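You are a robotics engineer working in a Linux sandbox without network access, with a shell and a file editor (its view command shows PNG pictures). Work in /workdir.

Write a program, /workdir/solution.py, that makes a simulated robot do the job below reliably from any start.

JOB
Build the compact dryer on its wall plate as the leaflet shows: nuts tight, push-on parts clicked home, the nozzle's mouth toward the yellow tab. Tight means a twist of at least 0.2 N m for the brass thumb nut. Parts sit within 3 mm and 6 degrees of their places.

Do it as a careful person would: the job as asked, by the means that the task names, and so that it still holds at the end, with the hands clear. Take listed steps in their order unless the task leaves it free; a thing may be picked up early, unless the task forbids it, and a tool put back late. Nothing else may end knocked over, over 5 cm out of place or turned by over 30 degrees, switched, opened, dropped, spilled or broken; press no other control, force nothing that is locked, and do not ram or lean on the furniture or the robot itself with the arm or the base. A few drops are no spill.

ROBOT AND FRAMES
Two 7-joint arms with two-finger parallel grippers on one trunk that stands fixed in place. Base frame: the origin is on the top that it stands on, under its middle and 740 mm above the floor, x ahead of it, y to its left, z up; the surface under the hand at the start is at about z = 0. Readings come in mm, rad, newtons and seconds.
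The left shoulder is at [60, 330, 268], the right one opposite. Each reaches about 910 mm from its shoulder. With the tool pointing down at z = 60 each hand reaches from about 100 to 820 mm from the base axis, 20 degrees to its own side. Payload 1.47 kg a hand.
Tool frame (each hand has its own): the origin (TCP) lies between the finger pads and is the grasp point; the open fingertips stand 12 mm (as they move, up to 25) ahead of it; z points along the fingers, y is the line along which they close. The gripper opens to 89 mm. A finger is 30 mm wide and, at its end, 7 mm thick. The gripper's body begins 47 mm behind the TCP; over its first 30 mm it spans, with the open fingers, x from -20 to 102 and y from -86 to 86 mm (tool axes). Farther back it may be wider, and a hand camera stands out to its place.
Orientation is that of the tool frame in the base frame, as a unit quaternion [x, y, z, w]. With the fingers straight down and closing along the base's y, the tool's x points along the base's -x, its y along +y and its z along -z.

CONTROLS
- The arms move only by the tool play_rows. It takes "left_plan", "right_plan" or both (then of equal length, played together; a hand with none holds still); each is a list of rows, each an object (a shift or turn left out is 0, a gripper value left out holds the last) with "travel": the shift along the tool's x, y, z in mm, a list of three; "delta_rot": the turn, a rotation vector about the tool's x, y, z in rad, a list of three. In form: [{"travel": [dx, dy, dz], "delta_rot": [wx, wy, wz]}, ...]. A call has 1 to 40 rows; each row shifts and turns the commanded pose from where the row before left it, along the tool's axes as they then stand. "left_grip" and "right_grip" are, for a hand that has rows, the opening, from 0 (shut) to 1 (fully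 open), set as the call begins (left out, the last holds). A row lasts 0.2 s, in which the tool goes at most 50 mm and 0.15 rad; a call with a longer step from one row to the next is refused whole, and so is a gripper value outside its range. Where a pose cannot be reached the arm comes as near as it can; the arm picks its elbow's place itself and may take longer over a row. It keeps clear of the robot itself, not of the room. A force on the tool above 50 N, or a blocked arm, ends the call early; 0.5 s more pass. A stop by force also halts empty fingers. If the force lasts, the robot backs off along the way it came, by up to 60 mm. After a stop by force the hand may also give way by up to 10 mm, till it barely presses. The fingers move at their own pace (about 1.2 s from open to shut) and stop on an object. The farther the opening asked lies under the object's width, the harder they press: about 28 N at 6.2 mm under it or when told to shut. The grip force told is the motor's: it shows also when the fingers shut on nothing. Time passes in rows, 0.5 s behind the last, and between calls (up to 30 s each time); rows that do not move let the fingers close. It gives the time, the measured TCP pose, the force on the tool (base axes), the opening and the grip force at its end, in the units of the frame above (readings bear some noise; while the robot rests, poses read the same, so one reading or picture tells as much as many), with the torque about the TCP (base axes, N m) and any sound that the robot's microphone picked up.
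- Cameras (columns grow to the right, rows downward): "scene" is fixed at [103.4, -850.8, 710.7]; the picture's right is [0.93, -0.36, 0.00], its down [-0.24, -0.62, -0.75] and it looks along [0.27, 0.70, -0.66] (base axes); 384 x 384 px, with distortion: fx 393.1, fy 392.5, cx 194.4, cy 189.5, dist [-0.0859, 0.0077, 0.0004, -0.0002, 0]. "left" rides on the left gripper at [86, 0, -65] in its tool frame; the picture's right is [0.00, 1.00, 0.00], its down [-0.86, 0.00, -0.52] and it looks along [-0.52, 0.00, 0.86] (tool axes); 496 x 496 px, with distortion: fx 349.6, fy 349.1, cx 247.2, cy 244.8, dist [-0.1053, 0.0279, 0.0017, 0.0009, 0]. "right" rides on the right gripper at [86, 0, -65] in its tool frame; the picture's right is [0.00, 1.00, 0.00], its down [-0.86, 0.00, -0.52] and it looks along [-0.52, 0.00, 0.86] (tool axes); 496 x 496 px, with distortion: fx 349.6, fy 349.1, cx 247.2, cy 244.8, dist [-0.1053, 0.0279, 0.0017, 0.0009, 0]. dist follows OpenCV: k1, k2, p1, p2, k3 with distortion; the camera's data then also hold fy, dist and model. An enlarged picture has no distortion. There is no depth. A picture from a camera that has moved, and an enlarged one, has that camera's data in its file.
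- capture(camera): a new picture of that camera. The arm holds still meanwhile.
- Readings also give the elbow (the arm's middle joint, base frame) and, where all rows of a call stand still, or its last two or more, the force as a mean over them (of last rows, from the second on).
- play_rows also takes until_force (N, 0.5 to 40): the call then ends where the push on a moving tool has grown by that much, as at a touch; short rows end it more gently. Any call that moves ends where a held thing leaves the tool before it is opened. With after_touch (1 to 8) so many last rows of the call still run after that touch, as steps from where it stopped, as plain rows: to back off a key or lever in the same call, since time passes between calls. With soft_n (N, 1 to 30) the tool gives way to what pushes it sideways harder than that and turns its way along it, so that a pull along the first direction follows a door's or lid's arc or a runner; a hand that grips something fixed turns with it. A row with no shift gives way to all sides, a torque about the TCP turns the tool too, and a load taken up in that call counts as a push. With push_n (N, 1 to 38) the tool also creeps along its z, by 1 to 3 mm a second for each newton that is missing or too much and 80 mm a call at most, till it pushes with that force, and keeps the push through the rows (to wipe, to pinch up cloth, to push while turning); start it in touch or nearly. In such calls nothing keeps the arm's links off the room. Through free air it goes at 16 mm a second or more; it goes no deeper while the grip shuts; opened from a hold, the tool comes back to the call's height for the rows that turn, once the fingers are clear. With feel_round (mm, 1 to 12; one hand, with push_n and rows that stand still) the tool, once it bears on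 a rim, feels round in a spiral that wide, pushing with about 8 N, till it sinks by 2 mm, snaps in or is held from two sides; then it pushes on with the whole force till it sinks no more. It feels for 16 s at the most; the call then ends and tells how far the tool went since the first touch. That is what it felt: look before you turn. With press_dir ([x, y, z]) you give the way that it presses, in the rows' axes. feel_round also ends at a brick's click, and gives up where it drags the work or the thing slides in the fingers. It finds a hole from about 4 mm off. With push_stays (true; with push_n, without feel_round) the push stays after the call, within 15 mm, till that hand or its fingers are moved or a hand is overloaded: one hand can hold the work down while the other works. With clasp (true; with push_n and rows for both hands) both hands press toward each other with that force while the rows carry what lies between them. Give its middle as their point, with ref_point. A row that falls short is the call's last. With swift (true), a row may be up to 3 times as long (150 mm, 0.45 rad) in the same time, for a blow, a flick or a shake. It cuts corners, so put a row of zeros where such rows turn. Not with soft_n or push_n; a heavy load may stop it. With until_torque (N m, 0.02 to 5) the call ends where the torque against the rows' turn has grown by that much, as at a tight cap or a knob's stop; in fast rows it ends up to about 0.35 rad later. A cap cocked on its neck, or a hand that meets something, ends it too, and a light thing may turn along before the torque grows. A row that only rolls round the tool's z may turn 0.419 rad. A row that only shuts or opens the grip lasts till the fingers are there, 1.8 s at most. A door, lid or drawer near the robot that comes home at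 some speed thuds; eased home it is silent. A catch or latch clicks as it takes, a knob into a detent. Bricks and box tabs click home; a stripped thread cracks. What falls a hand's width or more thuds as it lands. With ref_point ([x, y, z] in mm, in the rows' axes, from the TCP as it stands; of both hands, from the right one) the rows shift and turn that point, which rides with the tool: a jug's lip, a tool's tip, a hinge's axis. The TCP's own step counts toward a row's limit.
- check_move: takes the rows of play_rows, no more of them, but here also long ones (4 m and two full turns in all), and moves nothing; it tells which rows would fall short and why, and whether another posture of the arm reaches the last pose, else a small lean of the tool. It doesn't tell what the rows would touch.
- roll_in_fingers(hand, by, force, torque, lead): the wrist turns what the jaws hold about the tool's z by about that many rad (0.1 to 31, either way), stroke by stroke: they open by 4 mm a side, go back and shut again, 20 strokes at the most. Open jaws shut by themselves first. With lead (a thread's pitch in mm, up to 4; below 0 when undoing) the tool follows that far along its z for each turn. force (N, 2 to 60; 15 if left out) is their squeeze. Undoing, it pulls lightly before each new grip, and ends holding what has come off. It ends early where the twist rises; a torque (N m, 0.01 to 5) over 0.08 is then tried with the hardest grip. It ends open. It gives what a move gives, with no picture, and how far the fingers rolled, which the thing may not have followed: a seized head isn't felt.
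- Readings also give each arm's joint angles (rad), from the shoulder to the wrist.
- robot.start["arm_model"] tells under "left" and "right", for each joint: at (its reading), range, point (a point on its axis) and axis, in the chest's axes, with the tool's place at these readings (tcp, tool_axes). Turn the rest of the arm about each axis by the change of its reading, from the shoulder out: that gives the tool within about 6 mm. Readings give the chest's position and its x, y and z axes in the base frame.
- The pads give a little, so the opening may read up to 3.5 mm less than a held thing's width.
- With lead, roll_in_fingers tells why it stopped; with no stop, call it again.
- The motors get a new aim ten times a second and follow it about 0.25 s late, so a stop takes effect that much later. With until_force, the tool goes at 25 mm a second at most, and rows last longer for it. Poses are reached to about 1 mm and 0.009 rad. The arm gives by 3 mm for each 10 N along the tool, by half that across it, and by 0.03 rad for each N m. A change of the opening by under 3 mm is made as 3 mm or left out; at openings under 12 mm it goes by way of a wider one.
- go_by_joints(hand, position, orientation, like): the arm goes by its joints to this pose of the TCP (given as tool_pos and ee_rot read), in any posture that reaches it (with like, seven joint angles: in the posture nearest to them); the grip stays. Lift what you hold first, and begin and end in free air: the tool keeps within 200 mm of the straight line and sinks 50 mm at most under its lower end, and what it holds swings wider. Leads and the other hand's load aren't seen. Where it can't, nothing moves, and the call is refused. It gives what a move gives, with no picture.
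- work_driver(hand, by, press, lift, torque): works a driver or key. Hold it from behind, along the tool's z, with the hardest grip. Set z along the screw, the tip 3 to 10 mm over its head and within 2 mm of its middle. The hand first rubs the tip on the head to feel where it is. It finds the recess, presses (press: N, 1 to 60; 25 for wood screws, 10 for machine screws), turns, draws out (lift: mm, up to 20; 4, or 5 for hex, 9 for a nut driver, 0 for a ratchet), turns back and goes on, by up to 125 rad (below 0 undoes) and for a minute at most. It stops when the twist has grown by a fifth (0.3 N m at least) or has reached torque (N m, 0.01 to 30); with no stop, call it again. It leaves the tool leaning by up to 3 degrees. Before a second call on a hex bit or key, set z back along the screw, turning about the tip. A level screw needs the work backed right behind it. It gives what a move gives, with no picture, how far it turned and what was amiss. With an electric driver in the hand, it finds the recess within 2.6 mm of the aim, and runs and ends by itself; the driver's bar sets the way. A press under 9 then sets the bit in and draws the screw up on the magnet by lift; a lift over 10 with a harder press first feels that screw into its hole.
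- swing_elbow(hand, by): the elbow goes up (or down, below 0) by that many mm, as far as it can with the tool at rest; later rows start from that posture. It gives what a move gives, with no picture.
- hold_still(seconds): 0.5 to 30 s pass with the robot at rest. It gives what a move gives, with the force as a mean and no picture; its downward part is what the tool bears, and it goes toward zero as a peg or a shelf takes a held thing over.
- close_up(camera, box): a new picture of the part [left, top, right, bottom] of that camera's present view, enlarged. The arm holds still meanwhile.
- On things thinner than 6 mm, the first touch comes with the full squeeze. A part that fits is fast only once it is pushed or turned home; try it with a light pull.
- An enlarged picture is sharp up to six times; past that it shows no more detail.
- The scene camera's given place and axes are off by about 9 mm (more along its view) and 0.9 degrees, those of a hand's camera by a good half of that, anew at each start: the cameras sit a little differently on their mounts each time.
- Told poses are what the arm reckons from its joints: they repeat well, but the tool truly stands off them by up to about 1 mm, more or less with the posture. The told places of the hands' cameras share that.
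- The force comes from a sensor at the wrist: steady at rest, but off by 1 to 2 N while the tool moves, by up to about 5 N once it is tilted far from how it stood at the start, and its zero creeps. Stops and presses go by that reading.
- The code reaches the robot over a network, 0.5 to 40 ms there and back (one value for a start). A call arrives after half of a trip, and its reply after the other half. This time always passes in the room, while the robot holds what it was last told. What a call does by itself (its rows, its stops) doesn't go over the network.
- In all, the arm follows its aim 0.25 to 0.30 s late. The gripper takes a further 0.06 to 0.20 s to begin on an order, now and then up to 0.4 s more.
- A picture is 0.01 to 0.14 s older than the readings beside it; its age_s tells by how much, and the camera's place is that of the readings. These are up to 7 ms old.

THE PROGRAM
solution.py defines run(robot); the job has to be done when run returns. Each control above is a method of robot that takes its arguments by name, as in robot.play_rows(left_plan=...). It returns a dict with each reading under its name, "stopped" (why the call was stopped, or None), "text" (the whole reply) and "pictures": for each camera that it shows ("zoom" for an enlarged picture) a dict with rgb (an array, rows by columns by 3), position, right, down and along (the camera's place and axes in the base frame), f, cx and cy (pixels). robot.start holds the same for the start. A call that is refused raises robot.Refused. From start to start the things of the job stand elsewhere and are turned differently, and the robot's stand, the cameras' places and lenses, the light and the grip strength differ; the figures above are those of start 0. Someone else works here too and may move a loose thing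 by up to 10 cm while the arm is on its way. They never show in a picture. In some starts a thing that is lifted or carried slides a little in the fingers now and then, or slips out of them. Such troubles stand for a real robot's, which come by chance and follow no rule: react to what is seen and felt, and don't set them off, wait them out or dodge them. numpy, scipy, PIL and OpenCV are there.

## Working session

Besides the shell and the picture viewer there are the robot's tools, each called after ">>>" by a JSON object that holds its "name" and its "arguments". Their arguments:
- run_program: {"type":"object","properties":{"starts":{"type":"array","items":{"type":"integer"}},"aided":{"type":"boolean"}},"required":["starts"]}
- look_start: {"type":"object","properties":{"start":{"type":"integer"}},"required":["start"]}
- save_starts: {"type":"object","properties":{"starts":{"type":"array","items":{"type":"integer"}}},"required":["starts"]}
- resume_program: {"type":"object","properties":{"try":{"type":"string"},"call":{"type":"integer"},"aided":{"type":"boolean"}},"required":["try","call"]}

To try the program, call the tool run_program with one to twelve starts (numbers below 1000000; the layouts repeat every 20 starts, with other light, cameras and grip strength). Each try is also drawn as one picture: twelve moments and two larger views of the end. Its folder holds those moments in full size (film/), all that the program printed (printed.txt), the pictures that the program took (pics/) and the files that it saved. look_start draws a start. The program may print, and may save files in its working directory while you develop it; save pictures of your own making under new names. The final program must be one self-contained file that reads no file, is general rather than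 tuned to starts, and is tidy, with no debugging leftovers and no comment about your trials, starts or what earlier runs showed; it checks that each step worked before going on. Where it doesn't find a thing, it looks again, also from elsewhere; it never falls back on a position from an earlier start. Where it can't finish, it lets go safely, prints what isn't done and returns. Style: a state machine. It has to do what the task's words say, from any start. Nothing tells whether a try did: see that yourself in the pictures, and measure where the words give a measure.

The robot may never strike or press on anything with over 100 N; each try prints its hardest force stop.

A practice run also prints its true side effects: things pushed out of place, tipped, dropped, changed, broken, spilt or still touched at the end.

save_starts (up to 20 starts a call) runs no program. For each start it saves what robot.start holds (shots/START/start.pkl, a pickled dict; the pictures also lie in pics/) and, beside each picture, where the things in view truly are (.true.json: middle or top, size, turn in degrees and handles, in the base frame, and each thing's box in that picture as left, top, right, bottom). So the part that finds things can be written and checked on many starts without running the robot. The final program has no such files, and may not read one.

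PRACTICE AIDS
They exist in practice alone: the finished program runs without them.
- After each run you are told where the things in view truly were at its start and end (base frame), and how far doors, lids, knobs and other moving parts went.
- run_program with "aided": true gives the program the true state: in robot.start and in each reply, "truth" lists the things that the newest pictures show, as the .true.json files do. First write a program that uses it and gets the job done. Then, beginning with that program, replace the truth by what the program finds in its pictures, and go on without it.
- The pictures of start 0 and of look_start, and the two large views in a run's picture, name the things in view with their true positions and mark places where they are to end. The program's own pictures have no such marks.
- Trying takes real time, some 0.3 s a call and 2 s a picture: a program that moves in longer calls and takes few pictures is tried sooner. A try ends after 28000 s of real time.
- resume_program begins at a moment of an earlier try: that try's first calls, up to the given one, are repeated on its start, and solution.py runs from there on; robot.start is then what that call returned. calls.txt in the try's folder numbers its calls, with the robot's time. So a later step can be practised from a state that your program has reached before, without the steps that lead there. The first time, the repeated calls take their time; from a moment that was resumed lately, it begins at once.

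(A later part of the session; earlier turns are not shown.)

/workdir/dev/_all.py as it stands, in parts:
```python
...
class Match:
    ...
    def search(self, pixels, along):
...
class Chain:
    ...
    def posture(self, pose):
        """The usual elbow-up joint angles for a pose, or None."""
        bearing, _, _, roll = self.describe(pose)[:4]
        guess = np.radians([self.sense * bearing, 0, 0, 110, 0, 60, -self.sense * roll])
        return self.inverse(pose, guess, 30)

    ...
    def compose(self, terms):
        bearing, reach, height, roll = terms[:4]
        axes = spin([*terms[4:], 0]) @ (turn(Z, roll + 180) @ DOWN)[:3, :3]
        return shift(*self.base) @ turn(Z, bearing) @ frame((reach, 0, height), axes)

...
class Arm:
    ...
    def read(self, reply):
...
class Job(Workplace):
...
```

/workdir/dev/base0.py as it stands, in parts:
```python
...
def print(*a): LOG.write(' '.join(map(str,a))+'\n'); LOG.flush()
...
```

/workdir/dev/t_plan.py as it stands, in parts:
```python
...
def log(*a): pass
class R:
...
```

View /workdir/pics/a.png

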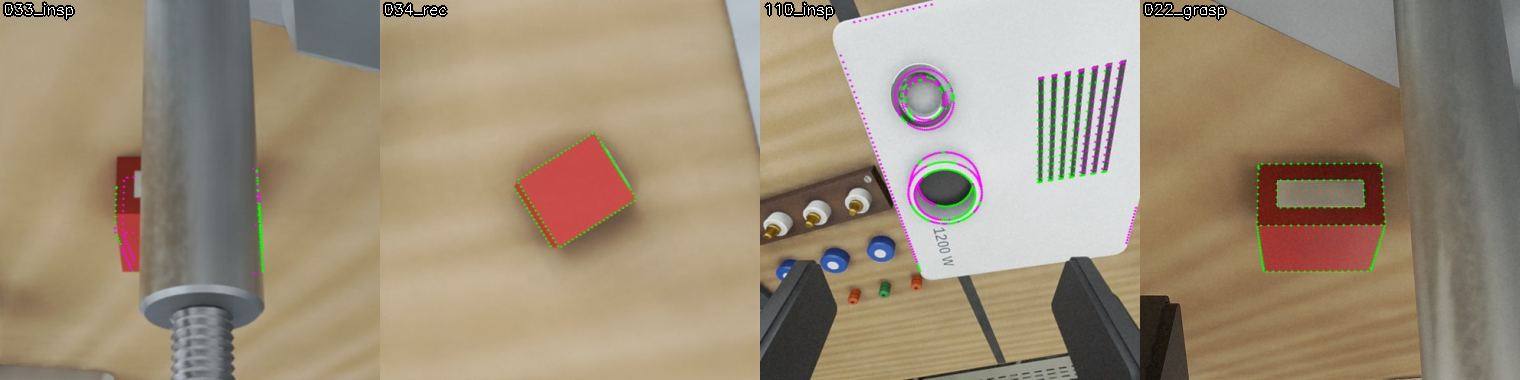

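```bash
cd /workdir && cat > /tmp/t.py <<'EOF'
__name__='x'
exec(open('/workdir/dev/t_plan.py').read())
import re
job=Job(R(0)); c=job.arms[1].chain; print(c.limits.T)
for t in ([20.58,418.55,32.06,-0.5,-0.01,-0.61],[20.58,418.55,125,-0.5,-0.01,-0.61],[3.48,552.19,32.06,34.01,.34,-.51],[3.48,552.19,125,34.01,.34,-.51]): print(c.posture(c.compose(t)))
J=[]
for f in glob.glob('/workdir/runs/02[56]*/log.txt'):
    for l in open(f):
        m=re.search(r'J\[([^\]]*)\]',l)
        if m: J.append((f[14:25],[float(x) for x in m.group(1).split()]))
import collections
print(collections.Counter((r,abs(j[4])>1.8,j[5]<0.3) for r,j in J if abs(j[4])>1.8 or j[5]<0.3))
for f in sorted(glob.glob('/workdir/runs/02[56]*/log.txt')):
    side=None
    for l in open(f):
        if l.startswith('transfer'):
            a=job.arms[' right ' in l]; v=[np.array(x.split(),float) for x in re.findall(r'\[([^\]]*)\]',l)[:2]]
            q=[a.chain.posture(a.chain.compose(x)) for x in v]; m=min(x[5] for x in q if x is not None)
            if m<0.55: print(f[14:25],l[9:30],[None if x is None else x[4:6].round(2) for x in q])
EOF
python3 /tmp/t.py; cat /tmp/plan.txt
```

```text
[[-3.05 -2.02 -3.05 -0.05 -3.05 -1.66 -3.05]
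 [ 3.05  2.06  3.05  3.16  3.05  3.11  3.05]]
[ 0.38  0.29  0.    2.84  0.04 -0.6  -0.01]
[ 0.46 -0.15  0.    2.87  0.35 -0.2  -0.25]
[ 0.04  0.46  0.    2.14  1.53  0.33 -2.04]
[ 0.03  0.22  0.    2.23  1.11  0.38 -1.62]
Counter({('026_start72', True, True): 19, ('026_start63', True, False): 11, ('026_start71', False, True): 10, ('025_start45', False, True): 9, ('025_start44', False, True): 5, ('026_start70', True, False): 5, ('025_start43', True, False): 4, ('025_start58', True, False): 4, ('026_start66', True, False): 4, ('026_start72', True, False): 4, ('026_start64', False, True): 3, ('025_start58', False, True): 2, ('026_start69', False, True): 1})
025_start43 fuse carrier left Fal [array([-0.  ,  0.38]), array([-0.  ,  0.37])]
025_start43 fuse carrier right Tr [array([-0.  ,  0.48]), array([-0.  ,  0.55])]
025_start43 terminal block right  [array([-0.  ,  0.43]), array([-0.  ,  0.39])]
025_start43 terminal block right  [array([-0.  ,  0.39]), array([-0.  ,  0.45])]
025_start43 terminal block right  [array([-0.  ,  0.48]), array([-0.  ,  0.45])]
025_start43 timer right True 36 6 [array([-0.  ,  0.46]), array([-0.  ,  0.52])]
025_start43 capacitor right True  [array([-0. ,  0.7]), array([-0.  ,  0.53])]
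025_start43 capacitor right True  [array([-0.  ,  0.63]), array([-0.  ,  0.52])]
025_start43 fan right True 56 82  [array([-0.  ,  0.36]), array([-0.  ,  0.63])]
025_start43 thumb nut left False  [array([0.73, 0.42]), array([-0.  ,  0.32])]
025_start43 thumb nut right True  [array([-0. ,  0.4]), array([-0.02,  0.71])]
025_start43 air filter left False [array([0.  , 0.71]), array([-0.  ,  0.36])]
025_start43 thumb nut right True  [array([-0. ,  0.4]), array([-0.  ,  0.78])]
025_start44 fuse carrier left Tru [array([0.  , 0.65]), array([0.  , 0.45])]
025_start44 terminal block right  [array([-0.  ,  0.39]), array([-0.  ,  0.37])]
025_start44 terminal block left F [array([2.43, 0.39]), array([0.27, 1.08])]
025_start44 terminal block left T [array([0.  , 0.42]), array([-0.  ,  0.49])]
025_start44 timer left False 36.0 [array([1.37, 0.4 ]), array([-1.83,  0.75])]
025_start44 motor right True 46 7 [array([-0.  ,  0.48]), array([-0.  ,  0.74])]
025_start44 capacitor left False  [array([0.56, 0.25]), array([0.  , 0.38])]
025_start44 capacitor right True  [array([-0.  ,  0.52]), array([-0.  ,  0.62])]
025_start44 thumb nut left True 2 [array([0.  , 0.53]), array([0.  , 0.72])]
025_start44 heater left False 78. [array([0.  , 0.53]), array([0.  , 0.79])]
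025_start44 air filter right True [array([-0.  ,  0.54]), array([-0.  ,  0.85])]
025_start45 fuse carrier left Tru [array([0.  , 0.43]), array([0.  , 0.46])]
025_start45 terminal block right  [array([-0.  ,  0.55]), array([-0.  ,  0.49])]
025_start45 terminal block left F [array([-0.8 ,  0.92]), array([-0.07, -1.16])]
025_start45 terminal block left T [array([0.  , 0.63]), array([-0.  ,  0.53])]
025_start45 timer right False 42. [array([-0.  ,  0.44]), array([-0.  ,  0.52])]
025_start45 timer right False 36. [array([-0.  ,  0.52]), array([-0. ,  0.4])]
025_start45 timer left False 36.0 [array([-0.04,  1.28]), array([ 0.02, -1.15])]
025_start45 capacitor right True  [array([-0.  ,  0.52]), array([-0.  ,  0.58])]
025_start45 fan right True 56 82  [array([-0.  ,  0.38]), array([-0.  ,  0.73])]
025_start45 thumb nut right True  [array([-0.  ,  0.46]), array([-0.  ,  0.77])]
025_start45 thumb nut left False  [array([0.66, 0.39]), array([-0.  ,  0.02])]
025_start45 heater left False 78. [array([-0.  ,  0.44]), array([-0. ,  0.4])]
025_start45 air filter right True [array([-0.  ,  0.38]), array([-0.  ,  0.81])]
025_start48 fuse carrier right Tr [array([-0.  ,  0.45]), array([-0.  ,  0.71])]
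025_start48 terminal block right  [array([-0.  ,  0.44]), array([-0.  ,  0.54])]
025_start48 motor right True 46 7 [array([-0.  ,  0.45]), array([-0.  ,  0.74])]
025_start48 capacitor left True 2 [array([0. , 0.5]), array([0.  , 0.58])]
025_start48 fan right True 56 82  [array([-0.  ,  0.36]), array([-0.  ,  0.79])]
025_start48 heater left False 40. [array([-0.95,  0.4 ]), array([0.67, 0.58])]
025_start48 air filter left True  [array([0.  , 0.52]), array([0.  , 0.67])]
025_start48 nozzle left True 64.3 [array([-0.  ,  0.48]), array([0. , 0.8])]
025_start58 fuse carrier right Fa [array([-0.  ,  0.53]), array([-0.  ,  0.73])]
025_start58 fuse carrier right Tr [array([-0.  ,  0.46]), array([-0. ,  0.6])]
025_start58 terminal block right  [array([0.26, 0.08]), array([-0.52,  0.5 ])]
025_start58 terminal block left T [array([0.  , 0.72]), array([-0. ,  0.5])]
025_start58 motor left True 46 72 [array([0.  , 0.72]), array([0.  , 0.51])]
025_start58 fan left True 56 82 p [array([0.  , 0.51]), array([0.  , 0.58])]
025_start58 thumb nut right True  [array([-0. ,  0.4]), array([-0.  ,  0.73])]
025_start58 thumb nut left False  [array([1.3 , 0.49]), array([0.01, 1.51])]
025_start58 heater left False 78. [array([0.55, 0.7 ]), array([1.17, 0.22])]
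025_start58 button cap left True  [array([0.  , 0.41]), array([0.  , 0.83])]
025_start58 nozzle left True 64.3 [array([-0.  ,  0.39]), array([0. , 0.8])]
026_start61 fuse carrier left Fal [array([0.09, 1.4 ]), array([ 0.07, -1.13])]
026_start61 fuse carrier right Tr [array([-0.  ,  0.61]), array([-0.  ,  0.45])]
026_start61 terminal block right  [array([-0.  ,  0.61]), array([-0.02,  0.46])]
026_start61 timer right True 36 4 [array([-0.  ,  0.63]), array([-0. ,  0.5])]
026_start61 motor right True 46 7 [array([-0.  ,  0.49]), array([-0.  ,  0.49])]
026_start61 fan right True 56 82  [array([-0.  ,  0.44]), array([-0.  ,  0.56])]
026_start61 thumb nut right True  [array([-0.  ,  0.53]), array([-0.  ,  0.69])]
026_start61 thumb nut right True  [array([-0.  ,  0.49]), array([-0. ,  0.7])]
026_start61 heater right False 40 [array([-0.14,  1.15]), array([-0.02, -1.09])]
026_start61 air filter right True [array([-0.  ,  0.36]), array([-0.  ,  0.67])]
026_start61 button cap right True [array([-0.  ,  0.48]), array([-0.  ,  0.83])]
026_start61 nozzle right False 54 [array([-0.  ,  0.46]), array([-0. ,  0.4])]
026_start61 nozzle right True 64. [array([-0.  ,  0.39]), array([-0.  ,  0.86])]
026_start63 fuse carrier left Fal [array([-0.  ,  0.38]), array([-0.  ,  0.37])]
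026_start63 fuse carrier right Tr [array([-0.  ,  0.48]), array([-0.  ,  0.55])]
026_start63 terminal block right  [array([-0.  ,  0.43]), array([-0.  ,  0.39])]
026_start63 terminal block right  [array([-0.  ,  0.39]), array([-0.  ,  0.45])]
026_start63 terminal block right  [array([-0.  ,  0.48]), array([-0.  ,  0.45])]
026_start63 terminal block right  [array([-0.  ,  0.72]), array([-0.  ,  0.44])]
026_start63 timer right True 36 6 [array([-0.  ,  0.46]), array([-0.  ,  0.52])]
026_start63 capacitor right True  [array([-0. ,  0.7]), array([-0.  ,  0.53])]
026_start63 thumb nut left False  [array([0.72, 0.48]), array([-0.  ,  0.32])]
026_start63 thumb nut right True  [array([-0. ,  0.4]), array([-0.  ,  0.71])]
026_start63 thumb nut right True  [array([-0. ,  0.4]), array([-0.  ,  0.78])]
026_start63 button cap left True  [array([-0.  ,  0.45]), array([0.  , 0.81])]
026_start63 nozzle right True 64. [array([-0.  ,  0.52]), array([-0.  ,  0.79])]
026_start64 fuse carrier left Tru [array([0.  , 0.65]), array([0.  , 0.45])]
026_start64 terminal block right  [array([-0.  ,  0.39]), array([-0.  ,  0.37])]
026_start64 terminal block left F [array([2.43, 0.39]), array([0.27, 1.08])]
026_start64 terminal block left T [array([0.  , 0.42]), array([-0.  ,  0.49])]
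026_start64 timer left False 36.0 [array([1.38, 0.4 ]), array([-1.83,  0.75])]
026_start64 motor left True 46 72 [array([0.  , 0.45]), array([0.  , 0.52])]
026_start64 capacitor left False  [array([0.59, 0.28]), array([0.  , 0.38])]
026_start64 capacitor right True  [array([-0.  ,  0.52]), array([-0.  ,  0.62])]
026_start64 thumb nut left True 2 [array([0.  , 0.53]), array([0.  , 0.72])]
026_start64 heater left False 78. [array([0.  , 0.53]), array([0.  , 0.73])]
026_start64 air filter right True [array([-0.  ,  0.54]), array([-0.  ,  0.85])]
026_start64 nozzle left True 64.3 [array([-0.  ,  0.47]), array([0. , 0.8])]
026_start66 fuse carrier left Fal [array([-0.  ,  0.37]), array([0.  , 0.61])]
026_start66 fuse carrier left Tru [array([0.  , 0.73]), array([0.  , 0.46])]
026_start66 terminal block left T [array([0.  , 0.72]), array([0.  , 0.44])]
026_start66 timer left True 36 62 [array([0.  , 0.53]), array([0.  , 0.54])]
026_start66 motor left True 46 72 [array([0.  , 0.46]), array([0.  , 0.49])]
026_start66 capacitor left True 2 [array([0.  , 0.52]), array([0.  , 0.53])]
026_start66 button cap left True  [array([0.  , 0.41]), array([0.  , 0.88])]
026_start66 nozzle left True 64.3 [array([-0.  ,  0.39]), array([0.  , 0.84])]
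026_start67 fuse carrier left Tru [array([0.  , 0.74]), array([0.  , 0.45])]
026_start67 terminal block right  [array([-0.  ,  0.42]), array([-0.  ,  0.67])]
026_start67 timer right True 36 6 [array([-0.  ,  0.47]), array([-0.  ,  0.78])]
026_start67 motor left True 46 72 [array([0.  , 0.57]), array([0.  , 0.49])]
026_start67 fan left True 56 82 p [array([0.  , 0.52]), array([0.  , 0.56])]
026_start67 thumb nut right True  [array([-0.  ,  0.47]), array([-0.  ,  0.94])]
026_start69 fuse carrier left Fal [array([-0.  ,  0.37]), array([-0.  ,  0.37])]
026_start69 fuse carrier right Fa [array([0.  , 0.17]), array([-0.64,  0.38])]
026_start69 fuse carrier right Fa [array([1.2 , 0.55]), array([-1.89,  0.74])]
026_start69 fuse carrier left Tru [array([-0.  ,  0.47]), array([0.  , 0.58])]
026_start69 terminal block left T [array([0.  , 0.42]), array([0.  , 0.73])]
026_start69 timer right True 36 6 [array([-0.  ,  0.56]), array([-0.  ,  0.51])]
026_start69 timer right True 36 6 [array([-0.  ,  0.65]), array([-0.  ,  0.51])]
026_start69 motor left False 46.0 [array([0.49, 0.53]), array([0.  , 0.39])]
026_start69 motor right True 46 7 [array([-0.  ,  0.44]), array([-0.  ,  0.54])]
026_start69 capacitor right True  [array([-0.  ,  0.65]), array([-0.  ,  0.52])]
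026_start69 fan right True 56 82  [array([-0.  ,  0.41]), array([-0. ,  0.6])]
026_start69 thumb nut right True  [array([-0.  ,  0.44]), array([-0.  ,  0.74])]
026_start70 terminal block right  [array([-0.  ,  0.42]), array([-0.  ,  0.54])]
026_start70 timer right True 36 6 [array([-0.  ,  0.46]), array([-0.  ,  0.65])]
026_start70 motor left True 46 72 [array([0.  , 0.79]), array([0.  , 0.52])]
026_start70 fan right True 56 82  [array([-0.  ,  0.36]), array([-0.  ,  0.79])]
026_start70 thumb nut right True  [array([-0.  ,  0.52]), array([-0.  ,  0.81])]
026_start70 air filter right True [array([-0. ,  0.4]), array([-0.  ,  0.85])]
026_start70 button cap left True  [array([0.  , 0.41]), array([0.  , 0.83])]
026_start70 nozzle left True 64.3 [array([0.  , 0.39]), array([0. , 0.8])]
026_start71 fuse carrier left Tru [array([0.  , 0.43]), array([-0.  ,  0.49])]
026_start71 terminal block left T [array([-0.  ,  0.43]), array([0.  , 0.58])]
026_start71 timer left True 36 62 [array([0.  , 0.46]), array([0.  , 0.72])]
026_start71 motor right True 46 7 [array([-0.  ,  0.51]), array([-0.  ,  0.62])]
026_start71 capacitor left False  [array([0.7 , 0.19]), array([ 0.  , -0.08])]
026_start71 capacitor right True  [array([-0. ,  0.5]), array([-0.  ,  0.55])]
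026_start71 fan right True 56 82  [array([-0.  ,  0.42]), array([-0.  ,  0.67])]
026_start71 thumb nut right True  [array([-0.  ,  0.41]), array([-0.  ,  0.73])]
026_start71 heater right False 78 [array([-0.  ,  0.69]), array([-0.  ,  0.43])]
026_start71 heater right False 40 [array([-1.48,  0.53]), array([0.91, 1.25])]
026_start71 air filter left False [array([0.52, 0.63]), array([-0.  ,  0.22])]
026_start71 air filter right True [array([-0.  ,  0.36]), array([-0.  ,  0.75])]
026_start71 nozzle right False 54 [array([-1.37,  0.08]), array([-0.  , -0.09])]
026_start72 fuse carrier left Tru [array([0.  , 0.57]), array([-0.  ,  0.49])]
026_start72 terminal block right  [array([-0. ,  0.6]), array([-0.  ,  0.47])]
026_start72 timer right False 36. [array([-0.39,  1.09]), array([-0.02, -1.22])]
026_start72 motor right True 46 7 [array([-0.  ,  0.48]), array([-0.  ,  0.62])]
026_start72 capacitor right True  [array([-0.  ,  0.53]), array([-0.  ,  0.55])]
026_start72 thumb nut right True  [array([-0. ,  0.4]), array([-0.  ,  0.73])]
026_start72 thumb nut right False [array([1.53, 0.33]), array([ 0.04, -0.6 ])]
026_start72 thumb nut right True  [array([-0.  ,  0.51]), array([-0.  ,  0.82])]
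026_start72 heater left False 40. [array([0. , 0.4]), array([-0.  ,  0.42])]
026_start73 fuse carrier left Tru [array([0.  , 0.59]), array([0.  , 0.46])]
026_start73 terminal block left T [array([0.  , 0.42]), array([0.  , 0.44])]
026_start73 timer left True 36 62 [array([0.  , 0.47]), array([0.  , 0.54])]
026_start73 motor left True 46 72 [array([0.  , 0.56]), array([0.  , 0.49])]
026_start73 capacitor right True  [array([-0.  ,  0.52]), array([-0.  ,  0.74])]
026_start73 thumb nut right True  [array([-0.  ,  0.53]), array([-0.  ,  0.94])]
026_start73 thumb nut left True 2 [array([-0. ,  0.4]), array([0.  , 0.69])]
026_start73 button cap right Fals [array([0.59, 0.28]), array([-0.  , -0.19])]
026_start73 button cap left True  [array([-0.  ,  0.49]), array([0.  , 0.89])]
026_start73 nozzle left True 64.3 [array([-0.  ,  0.44]), array([0.  , 0.84])]
0 1 77s fuse:lR term:rrL time:rL moto:L capa:R fan:L hous:R nut:rR nut:lR heat:lrR filt:R cove:L butt:R(195) nozz:rL
```

```bash
cd /workdir; cat /tmp/plan.txt | tail -30; ps aux | grep t_plan | head; wc -l src/*.py; cat dev/mk.sh dev/final.sh
```

```text
0 1 77s fuse:lR term:rrL time:rL moto:L capa:R fan:L hous:R nut:rR nut:lR heat:lrR filt:R cove:L butt:R(195) nozz:rL
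1 1 20s fuse:rR term:rR time:rR moto:R capa:L(199) fan:R hous:R nut:R nut:R heater? filt:rR cove:L butt:R nozz:rL
agent     7806  0.0  0.0   4320  2672 ?        S    03:36   0:00 grep t_plan
   220 src/a_geometry.py
   236 src/b_things.py
   153 src/c_vision.py
   278 src/d_search.py
   314 src/e_arm.py
   211 src/f_parts.py
   154 src/g_plan.py
   635 src/h_job.py
  2201 total
#!/bin/bash
# mk.sh [checkpoint.pkl] [extra.py]: development build -> solution.py
cd /workdir; { cat src/[a-y]*.py dev/dbg.py; echo "RESUME = '/workdir/$1'"; [ -n "$2" ] && cat $2; } > solution.py; python3 -m py_compile solution.py
#!/bin/bash
# final build -> solution.py
cd /workdir; cat src/[a-y]*.py | grep -v '#DEV$' > solution.py; python3 -m py_compile solution.py && python3 -m pyflakes solution.py 2>/dev/null; awk 'length>120{print FILENAME": "FNR": "length}' solution.py | wc -l
```

```bash
cd /workdir; cat src/e_arm.py src/g_plan.py
```

```text
# ---------------------------------------------------------------------------
# The arms, and the room that they move in
# ---------------------------------------------------------------------------

DOWN = frame(axes=np.diag([-1.0, 1.0, -1.0]))
CAMERA = frame((86.4, 0, -64.3), np.array([[0, 1, 0], [-0.856, 0, -0.517], [-0.517, 0, 0.856]]).T)
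CAMERA_LEAN = 31.1
FULL_OPENING = 89.0
OPEN_TABLE = 340.0  # the x, midway between the trunk and the leaflet, toward which routes swerve
LOW_LEVELS = (62, 35, 95, 130)
ALL_LEVELS = (*LOW_LEVELS, 170, 220, 280, 350)
BALL = np.vstack([[(0, 0, -1)], circle(0.71, -0.71, count=8), circle(1, 0, count=10)])


class Setback(Exception):
    """A step did not go as planned."""


@functools.lru_cache(maxsize=None)
def gripper(width):
    """The gripper's shape, and the skin of the whole hand, at an opening of so many whole mm."""
    shape = gripper_shape(width)
    return shape, np.vstack([skin(shape, 7.0), skin(wrist_shape(), 7.0)])


class Room:
    """How high things stand over each spot of the table, for keeping clear of them."""

    CORNER, SIZE = np.array([-150, -950]), (1000, 1900)

    def __init__(self, things):
        self.blocks = sorted((place(pose, solid.corners) for shape, pose in things for solid in shape.solids),
                             key=lambda corners: corners[:, 2].max())
        self.maps = {}

    def heights(self, margin):
        if margin not in self.maps:
            heights = np.full(self.SIZE, 1.0, np.float32)
            for corners in self.blocks:
                outline = cv2.convexHull((corners[:, :2] - self.CORNER)[:, ::-1].round().astype(np.int32))
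                top = float(corners[:, 2].max() + min(margin, 0.6 * margin + 1))
                cv2.fillConvexPoly(heights, outline, top)
                cv2.polylines(heights, [outline], True, top, max(1, 2 * margin))
            self.maps[margin] = heights
        return self.maps[margin]

    def clear(self, points, margin):
        cells = (points[:, :2] - self.CORNER).round().astype(int).clip(0, np.array(self.SIZE) - 1)
        return bool(np.all(points[:, 2] >= self.heights(margin)[cells[:, 0], cells[:, 1]]))

    def clearance(self, points):
        """The widest of a few margins that all the points keep, or 0."""
        widest = 0
        for margin in (2, 4, 7, 12, 20):
            if not self.clear(points, margin):
                break
            widest = margin
        return widest


class Chain:
    """An arm's joints: where they put the tool, and which angles reach a pose."""

    # How far (rad) each joint stays from its limits; nearer to them, the robot would swing its elbow down.
    SPARE = np.array([0.2, 0.2, 0.2, 0.06, 0.4, 0.3, 0.4])

    def __init__(self, model, chest):
        self.zero, self.limits = np.array(model["at"]), np.array(model["range"])
        self.points, self.axes = np.array(model["point"]) + chest, unit(np.array(model["axis"]))
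        self.tool = frame(np.array(model["tcp"]) + chest, Rotation.from_matrix(np.array(model["tool_axes"]).T).as_matrix())
        self.base = self.points[0, :2]
        self.sense = np.sign(self.axes[0, 2])
        self.aside = self.compose([50 * np.sign(self.base[1]), 430, 430, 0, 0, 0])

    def forward(self, joints):
        """The tool's pose, and each joint's place and axis."""
        motion, points, axes = np.eye(4), [], []
        for point, axis, angle in zip(self.points, self.axes, joints - self.zero):
            points.append(place(motion, point))
            axes.append(motion[:3, :3] @ axis)
            rotation = spin(axis * angle)
            motion = motion @ frame(point - rotation @ point, rotation)
        return motion @ self.tool, np.array(points), np.array(axes)

    def inverse(self, pose, joints, rounds=12):
        """Joint angles near the given ones, the elbow drawn upward, that reach the pose; None if there are none."""
        joints = np.array(joints, float)
        for _ in range(rounds):
            tool, points, axes = self.forward(joints)
            error = np.r_[(pose - tool)[:3, 3] / 300, cv2.Rodrigues(pose[:3, :3] @ tool[:3, :3].T)[0][:, 0]]
            if np.abs(error).max() < 0.003:
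                inside = np.all((joints > self.limits[:, 0] + self.SPARE) & (joints < self.limits[:, 1] - self.SPARE))
                return joints if inside else None
            slopes = np.vstack([np.cross(axes, tool[:3, 3] - points).T / 300, axes.T])
            slopes[:, 2] = 0
            step = slopes.T @ np.linalg.solve(slopes @ slopes.T + 1e-4 * np.eye(6), error)
            step[2] = -0.5 * joints[2]
            joints += step * min(1, 0.5 / np.abs(step).max())
        return None

    def posture(self, pose):
        """The usual elbow-up joint angles for a pose, or None."""
        bearing, _, _, roll = self.describe(pose)[:4]
        guess = np.radians([self.sense * bearing, 0, 0, 110, 0, 60, -self.sense * roll])
        return self.inverse(pose, guess, 30)

    def describe(self, pose):
        """A pose as bearing, reach and height from the arm's base, the wrist's roll, and the tool's lean."""
        out = pose[:2, 3] - self.base
        bearing = heading(out)
        axes = (turn(Z, -bearing) @ pose)[:3, :3]
        lean = unit(np.cross(-Z, axes[:, 2])) * np.arccos(np.clip(-axes[2, 2], -1, 1))
        return np.array([bearing, np.linalg.norm(out), pose[2, 3], heading(spin(-lean) @ axes[:, 0]), *lean[:2]])

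    def compose(self, terms):
        bearing, reach, height, roll = terms[:4]
        axes = spin([*terms[4:], 0]) @ (turn(Z, roll + 180) @ DOWN)[:3, :3]
        return shift(*self.base) @ turn(Z, bearing) @ frame((reach, 0, height), axes)

    def links(self, joints):
        """Points on the underside of the forearm and the wrist."""
        points = self.forward(joints)[1]
        centres = np.linspace(points[3], points[4], 7)
        return (centres[:, None] + 62 * BALL).reshape(-1, 3)


def rows_through(start, poses):
    rows = []
    for pose in poses:
        step = invert(start) @ pose
        rows.append({"travel": step[:3, 3].tolist(), "delta_rot": rotvec_of(step).tolist()})
        start = pose
    return rows


def straight(start, goal, stride=30.0):
    distance, angle = gap(start, goal)
    count = int(max(distance / stride, angle / 7)) + 1
    return [between(start, goal, (index + 1) / count) for index in range(count)]


class Arm:
    """One arm with its gripper and camera."""

    def __init__(self, robot, side):
        self.robot, self.side = robot, side
        self.chain = Chain(robot.start["arm_model"][side], np.array(robot.start["chest position"]))
        self.mount, self.wood, self.parked = np.eye(4), None, False
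        self.lens = View(robot.start["pictures"][side])
        self.heard_snap = False
        self.read(robot.start)

    def read(self, reply):
        side = self.side
        self.pose = frame(reply[f"{side}_tool_pos"], Rotation.from_quat(reply[f"{side}_ee_rot"]).as_matrix())
        self.joints = np.array(reply[f"{side}_joint angles"])
        self.force = np.array(reply[f"{side}_wrist_force"])
        self.width, self.elbow = reply[f"{side}_gripper_width"], np.array(reply[f"{side}_elbow"])
        self.stopped, self.text = reply["stopped"] or "", reply["text"]
        self.heard_snap |= "snap" in str(reply.get("heard"))
        self.aim = self.pose

    def call(self, control, **arguments):
        try:
            self.read(getattr(self.robot, control)(**arguments))
        except self.robot.Refused as refusal:
            raise Setback(f"{control} was refused: {refusal}") from refusal

    def play(self, rows, width=None, **options):
        if width is not None:
            options[f"{self.side}_grip"] = float(np.clip(width / FULL_OPENING, 0, 1))
        for first in range(0, len(rows), 40):
            self.call("play_rows", **{f"{self.side}_plan": rows[first:first + 40]}, **options)
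            if self.stopped:
                break

    def follow(self, poses, **options):
        """Go through the poses in free air; anything that stops the arm is a setback.

        Rows count from the commanded pose, which isn't told: aim is a running estimate of it.
        """
        goal = poses[-1]
        for _ in range(2):
            self.play(rows_through(self.aim, poses), **options)
            miss = gap(self.pose, goal)[0]
            if self.stopped or miss > 20:
                break
            if miss < 2:
                log("  miss", (self.pose - goal)[:3, 3], np.degrees(rotvec_of(self.pose @ invert(goal))))  #DEV
                self.aim = between(goal, self.pose, 0.25)
                return
            poses = straight(self.pose, goal)
        if self.stopped or miss > 5:
            raise Setback(f"the {self.side} arm did not get there: {self.stopped or 'it fell short'}")

    def move(self, goal, stride=30.0, **options):
        self.follow(straight(self.aim, goal, stride), **options)

    def feel(self, way, force, stride=4.0):
        """Shift by way (base axes) until something pushes back with that force; tells whether it did."""
        start, way = self.aim, np.asarray(way, float)
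        self.play(rows_through(start, straight(start, shift(*way) @ start, stride)), until_force=force)
        share = (self.pose - start)[:3, 3] @ way / (way @ way) if self.stopped else 1
        self.aim = shift(*share * way) @ start
        return bool(self.stopped)

    def wiggle(self, radius, push):
        """Go once round a small level circle while pushing along the tool, and end where the work lets it rest."""
        middle = self.aim
        ring = [shift(*point) @ middle for point in circle(radius, 0, count=6 + int(5 * radius))]
        self.play(rows_through(middle, [middle, *ring, ring[0], middle, middle]), push_n=push)
        self.aim = shift(z=(self.pose - middle)[2, 3]) @ middle

    def grip(self, width):
        aim = self.aim
        self.play([{}, {}], width)
        self.aim = aim

    def can_follow(self, legs):
        """The robot's own word on whether it gets through these lists of poses and keeps clear of itself."""
        shares = (1 - np.cos(np.linspace(0, np.pi, 19))) / 2
        poses = [leg[index] for leg in legs for index in np.unique(np.round(shares * (len(leg) - 1)).astype(int))]
        try:
            return "short" not in self.robot.check_move(**{f"{self.side}_plan": rows_through(self.pose, poses)})["text"]
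        except self.robot.Refused:
            return False

    def arc(self, start, goal):
        """Poses from start to goal round the arm's base, the wrist rolling the way that its joint allows."""
        first, last = self.chain.describe(start), self.chain.describe(goal)
        distance = abs(np.radians(last[0] - first[0])) * max(first[1], last[1]) + np.linalg.norm((last - first)[1:3])
        angle = abs(last[0] - first[0] + last[3] - first[3]) + np.degrees(np.linalg.norm((last - first)[4:]))
        count = int(max(distance / 35, angle / 7)) + 1
        while True:
            poses = [self.chain.compose(terms) for terms in np.linspace(first, last, count + 1)]
            if all(gap(a, b)[1] < 8 for a, b in zip(poses, poses[1:])):
                return poses[1:]
            count += 1 + count // 5

    def hull(self, width=None, load=()):
        """Points all over the gripper at this opening, and over its load, in the tool's frame."""
        return np.vstack([gripper(int(round(self.width if width is None else width)))[1], np.reshape(load, (-1, 3))])

    def route(self, start, goal, room, hull, levels=ALL_LEVELS):
        """A low way to the goal on which the hull keeps clear of the room: up, across and down. Else None."""
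        ends = [min(12, room.clearance(place(pose, hull))) for pose in (start, goal)]
        if not ends[1]:
            return None
        for level, detour in itertools.product(levels, (0, 60, 130)):
            above = [shift(z=max(0, level - place(pose, hull)[:, 2].min())) @ pose for pose in (start, goal)]
            inward = [shift(x=np.clip(OPEN_TABLE - pose[0, 3], -detour, detour)) @ pose for pose in above]
            legs = [(straight(start, above[0]), ends[0]), (straight(above[0], inward[0]), max(2, ends[0])),
                    (self.arc(*inward), 12 if gap(*inward)[0] > 40 else min(12, max(2, min(ends)))),
                    (straight(inward[1], above[1]) + straight(above[1], goal), ends[1])]
            if all(not margin or room.clear(place(between(a, b, share), hull), margin)
                   for poses, margin in legs for a, b in zip(poses[:1] + poses, poses) for share in (0.5, 1)):
                poses = [pose for leg, _ in legs for pose in leg]
                if self.reaches(poses, room):
                    return [b for a, b in zip([start] + poses, poses) if max(gap(a, b)) > 0.05] or [goal]
        return None

    def reaches(self, poses, room):
        joints = self.chain.posture(poses[0])
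        for pose in poses:
            joints = None if joints is None else self.chain.inverse(pose, joints)
            if joints is None or not room.clear(self.chain.links(joints), 12):
                return False
        return True

    def raise_elbow(self):
        """Swing the elbow back up if it has drifted to the side."""
        joints = self.chain.posture(self.pose)
        if joints is not None:
            sag = self.chain.forward(joints)[1][3, 2] - self.elbow[2]
            if sag > 60:
                self.call("swing_elbow", hand=self.side, by=float(sag))

    def travel(self, poses, then=()):
        """Follow a route if the arm can, and if it can go on through the legs then; tells whether it went."""
        if poses is None or not self.can_follow([poses, *then]):
            return False
        self.parked = False
        for leg in np.array_split(poses, len(poses) // 15 + 1):
            self.follow(list(leg))
            self.raise_elbow()
        return True

    def unwind(self, pose):
        """Go to a pose high in free air by the joints, into the usual posture."""
        self.call("go_by_joints", hand=self.side, position=pose[:3, 3].tolist(),
                  orientation=Rotation.from_matrix(pose[:3, :3]).as_quat().tolist(),
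                  like=self.chain.posture(pose).tolist())

    def look(self, points=None, blockers=()):
        """A picture, enlarged to hold the given points if there are any."""
        if points is None:
            picture = self.robot.capture(camera=self.side)["pictures"][self.side]
        else:
            self.lens.pose = self.pose @ CAMERA @ self.mount
            pixels = self.lens.project(points)
            pixels = self.lens.centre + 0.97 * (pixels - self.lens.centre)
            side = float(np.clip(np.ptp(pixels, axis=0).max(), 84, self.lens.size.min() - 1))
            corner = ((pixels.min(0) + pixels.max(0) - side) / 2).clip(0, self.lens.size - 1 - side)
            box = [int(value) for value in (*corner, *(corner + side))]
            picture = self.robot.close_up(camera=self.side, box=box)["pictures"]["zoom"]
        return View(picture, self.mount, [(gripper(int(round(self.width)))[0], self.pose), *blockers], self.wood)


def viewpoint(target, distance, slant, facing):
    """The tool's pose from which its camera looks at the target, slant off the vertical, toward that heading."""
    axes = turn(Z, facing) @ turn(Y, CAMERA_LEAN - slant) @ DOWN
    return shift(*(np.asarray(target) - (axes @ CAMERA @ shift(z=distance))[:3, 3])) @ axes


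# ---------------------------------------------------------------------------
# Choosing the next move for a part
# ---------------------------------------------------------------------------

HOVER = 65.0
NEAR = 130.0
LEANS = (0, -10, -20, 20, -35, 35, 55, 65)
THINKING_TIME = 15.0


class Transfer:
    """One arm takes a part with one grip, and puts it down at the goal: its seat, or a free spot of the table."""

    def __init__(self, arm, part, grip, width, opening, goal, final):
        self.arm, self.part, self.grip, self.width = arm, part, grip, width
        self.opening, self.goal, self.final = opening, goal, final
        self.origin, self.tries = part.pose, 0

    def carrying(self, start, held, room, levels=ALL_LEVELS):
        """The route on which the tool, from the start on, carries the part to just above the goal. Else None."""
        above = shift(z=self.part.entry + 10 if self.final else 15) @ self.goal @ invert(held)
        return self.arm.route(start, above, room, self.arm.hull(self.width, place(held, self.part.skin)), levels)

    def planned_route(self, pose, room, levels=ALL_LEVELS):
        """That route for the part picked up at this pose just as planned."""
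        return self.carrying(pose @ self.grip, invert(self.grip), room, levels)


class Planner:
    """Lists the transfers that bring a part nearer to its seat, best first."""

    def __init__(self, arms, part, seat, room, free_spots):
        self.arms, self.part, self.seat, self.room, self.free_spots = arms, part, seat, room, free_spots
        self.rated, self.deadline = {}, 0.0

    def rate(self, arm, tool, opening):
        """How good a tool pose is for closing or opening the fingers at, or None if it won't do."""
        key = arm.side, round(opening), (tool.round(2) + 0.0).tobytes()
        if key not in self.rated:
            self.rated[key] = None
            _, reach, _, roll = arm.chain.describe(tool)[:4]
            wrist = place(tool, [(0, 0, -220), (0, 0, -220 - HOVER)])[:, :2]
            from_other_arm = np.linalg.norm(wrist - arm.chain.base * (1, -1), axis=1).min()
            if abs(roll) < 160 and reach < 800 and from_other_arm > 182:
                way = [tool @ shift(z=-back) for back in (0, 15, 35, HOVER)]
                clearance = self.room.clearance(np.vstack([place(pose, arm.hull(opening)) for pose in way]))
                if clearance and arm.reaches(way[::3], self.room):
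                    strains = roll / 90, max(abs(reach - 420) - 130, 0) / 50, max(240 - from_other_arm, 0) / 20
                    self.rated[key] = min(clearance, 12) - np.square(strains).sum()
        return self.rated[key]

    def pick(self, arm, pose, grips):
        """The first of the grips that the arm can take with the part at this pose: (rating, grip, width, opening)."""
        for place_in_line, (grip, width) in enumerate(grips):
            for spare in (26, 12, 7):
                opening = min(width + spare, FULL_OPENING)
                rating = self.rate(arm, pose @ grip, opening)
                if rating is not None:
                    return rating + spare / 10 - place_in_line, grip, width, opening
        return None

    def to_seat(self, pose):
        part, found = self.part, []
        seats = [self.seat @ turn(Z, yaw) for yaw in range(0, 360, part.period)]
        for arm in self.arms:
            picks = [self.pick(arm, pose, [one]) for one in part.top_grips(part.holds)]
            for rating, grip, width, opening in filter(None, picks):
                ratings = [self.rate(arm, seat @ grip, width + 8) for seat in seats]
                ends = [(end, seat) for end, seat in zip(ratings, seats) if end is not None]
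                if ends:
                    end, seat = max(ends, key=lambda entry: entry[0])
                    found.append((rating + end, Transfer(arm, part, grip, width, opening, seat, True)))
        return [transfer for _, transfer in sorted(found, key=lambda entry: -entry[0])]

    def grips(self, pose, righting):
        """Ways to hold the part at this pose and put it down nearer to upright (if righting) or as it is.

        Each is a list of grips, the deepest first; the direction in the part that then points up; and its merit.
        Where the wrist can't lean far enough, the part is set on its edge, and tips the rest of the way by itself.
        """
        part, up = self.part, pose[2, :3]
        if part.period == 360 and up[2] > 0.8:
            top_grips = part.top_grips(part.holds + part.spare_holds)
            for (grip, width), lean in itertools.product(top_grips, (0, -15, 15, -30, 30)):
                if not righting and (abs(lean) < 20 or width > 50):
                    yield [(shift(z=abs(lean) / 4) @ grip @ turn(Y, lean), width)], Z, -abs(lean) / 5
            return
        plain = part.period < 360 and part.at_rest(pose)
        asides = (0, -9, 9) if part.period < 360 else (0, -9, 9, -17, 17)
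        shorts = (0, 3.5) if plain and righting else (0, 3.5, 7, 10, 13)
        for (across, squares), lean in itertools.product(part.pinches(up), LEANS):
            if abs(across @ up) > (0.05 if plain else 0.75):
                continue
            along = spin(across * np.radians(lean)) @ unit((up @ across) * across - up)
            edges = [spin(across * np.radians(-most)) @ -along for most in (-35, 65)]
            for new_up in squares + edges if righting else [up] if part.at_rest(pose) else squares:
                if not -36 < np.degrees(np.arctan2(np.cross(along, new_up) @ across, -along @ new_up)) < 66:
                    continue
                end = part.settled(unit(new_up + 0.1 * up))
                if end[2] > up[2] + 0.25 if righting else new_up @ up > 0.6:
                    merit = 4 * (along @ up) ** 2 + 3 * end[2] - 5 * (end @ new_up < 0.999) - 60 * (1 - end @ new_up)
                    for aside in asides:
                        grips = (part.grip(across, along, [up, new_up], aside, short) for short in shorts)
                        yield filter(None, grips), new_up, merit - abs(aside) / (1.5 if plain and righting else 3)

    def to_table(self, pose, righting, spots):
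        """Transfers to one of the spots that tip the part nearer to upright (if righting) or leave it as it is."""
        part = self.part
        picks = [(self.pick(arm, pose, grips), arm, up, merit)
                 for arm in self.arms for grips, up, merit in self.grips(pose, righting)]
        picks = sorted((entry for entry in picks if entry[0]), key=lambda entry: -entry[0][0] - entry[3])
        for (_, grip, width, opening), arm, up, _ in picks:
            rest = part.resting(tipping(up, Z))
            goals = []
            for spot in spots:
                roll = arm.chain.describe(shift(*spot) @ rest @ grip)[3]
                goals += [shift(*spot) @ turn(Z, yaw - roll) @ rest for yaw in (0, 40, -40, 90, -90)]
            for goal in goals:
                if time.process_time() > self.deadline:
                    return
                if self.room.clear(place(goal, part.skin) + 2 * Z, 20) and (self.rate(arm, goal @ grip, width + 16) or 0) > 4:
                    yield Transfer(arm, part, grip, width, opening, goal, False)

    def leads_on(self, goal, levels):
        """Whether the part can be taken further from this pose."""
        goal, spots = self.part.nearest_rest(goal), [goal[:3, 3] * (1, 1, 0), *self.free_spots[:3]]
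        onward = self.to_seat(goal) if goal[2, 2] > 0.5 else self.to_table(goal, True, spots)
        return any(transfer.planned_route(goal, self.room, levels) for transfer in itertools.islice(onward, 5))

    def transfers(self):
        pose, here = self.part.pose, self.part.middle() * (1, 1, 0)
        if pose[2, 2] > 0.98:
            yield from self.to_seat(pose)
        elsewhere = sorted((spot for spot in self.free_spots if np.linalg.norm(spot - here) > 30),
                           key=lambda spot: np.linalg.norm(spot - here))
        for levels, righting in itertools.product((LOW_LEVELS, ALL_LEVELS), (True, False)):
            taken, unsure, may_stay = set(), {}, righting or not self.part.at_rest(pose)
            self.deadline = time.process_time() + THINKING_TIME
            for transfer in self.to_table(pose, righting, [here] * may_stay + elsewhere):
                key = transfer.arm.side, transfer.grip.tobytes()
                if key not in taken and transfer.planned_route(pose, self.room, levels):
                    if self.leads_on(transfer.goal, levels):
                        taken.add(key)
                        yield transfer
                    elif righting:
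                        unsure.setdefault(key, transfer)
            yield from (transfer for key, transfer in unsure.items() if key not in taken)

    def clearings(self, place_to_free):
        """Transfers that only take the part away from a place."""
        spots = [spot for spot in self.free_spots if np.linalg.norm(spot - place_to_free) > NEAR + 30]
        self.deadline = time.process_time() + THINKING_TIME
        return self.to_table(self.part.pose, False, spots)
```

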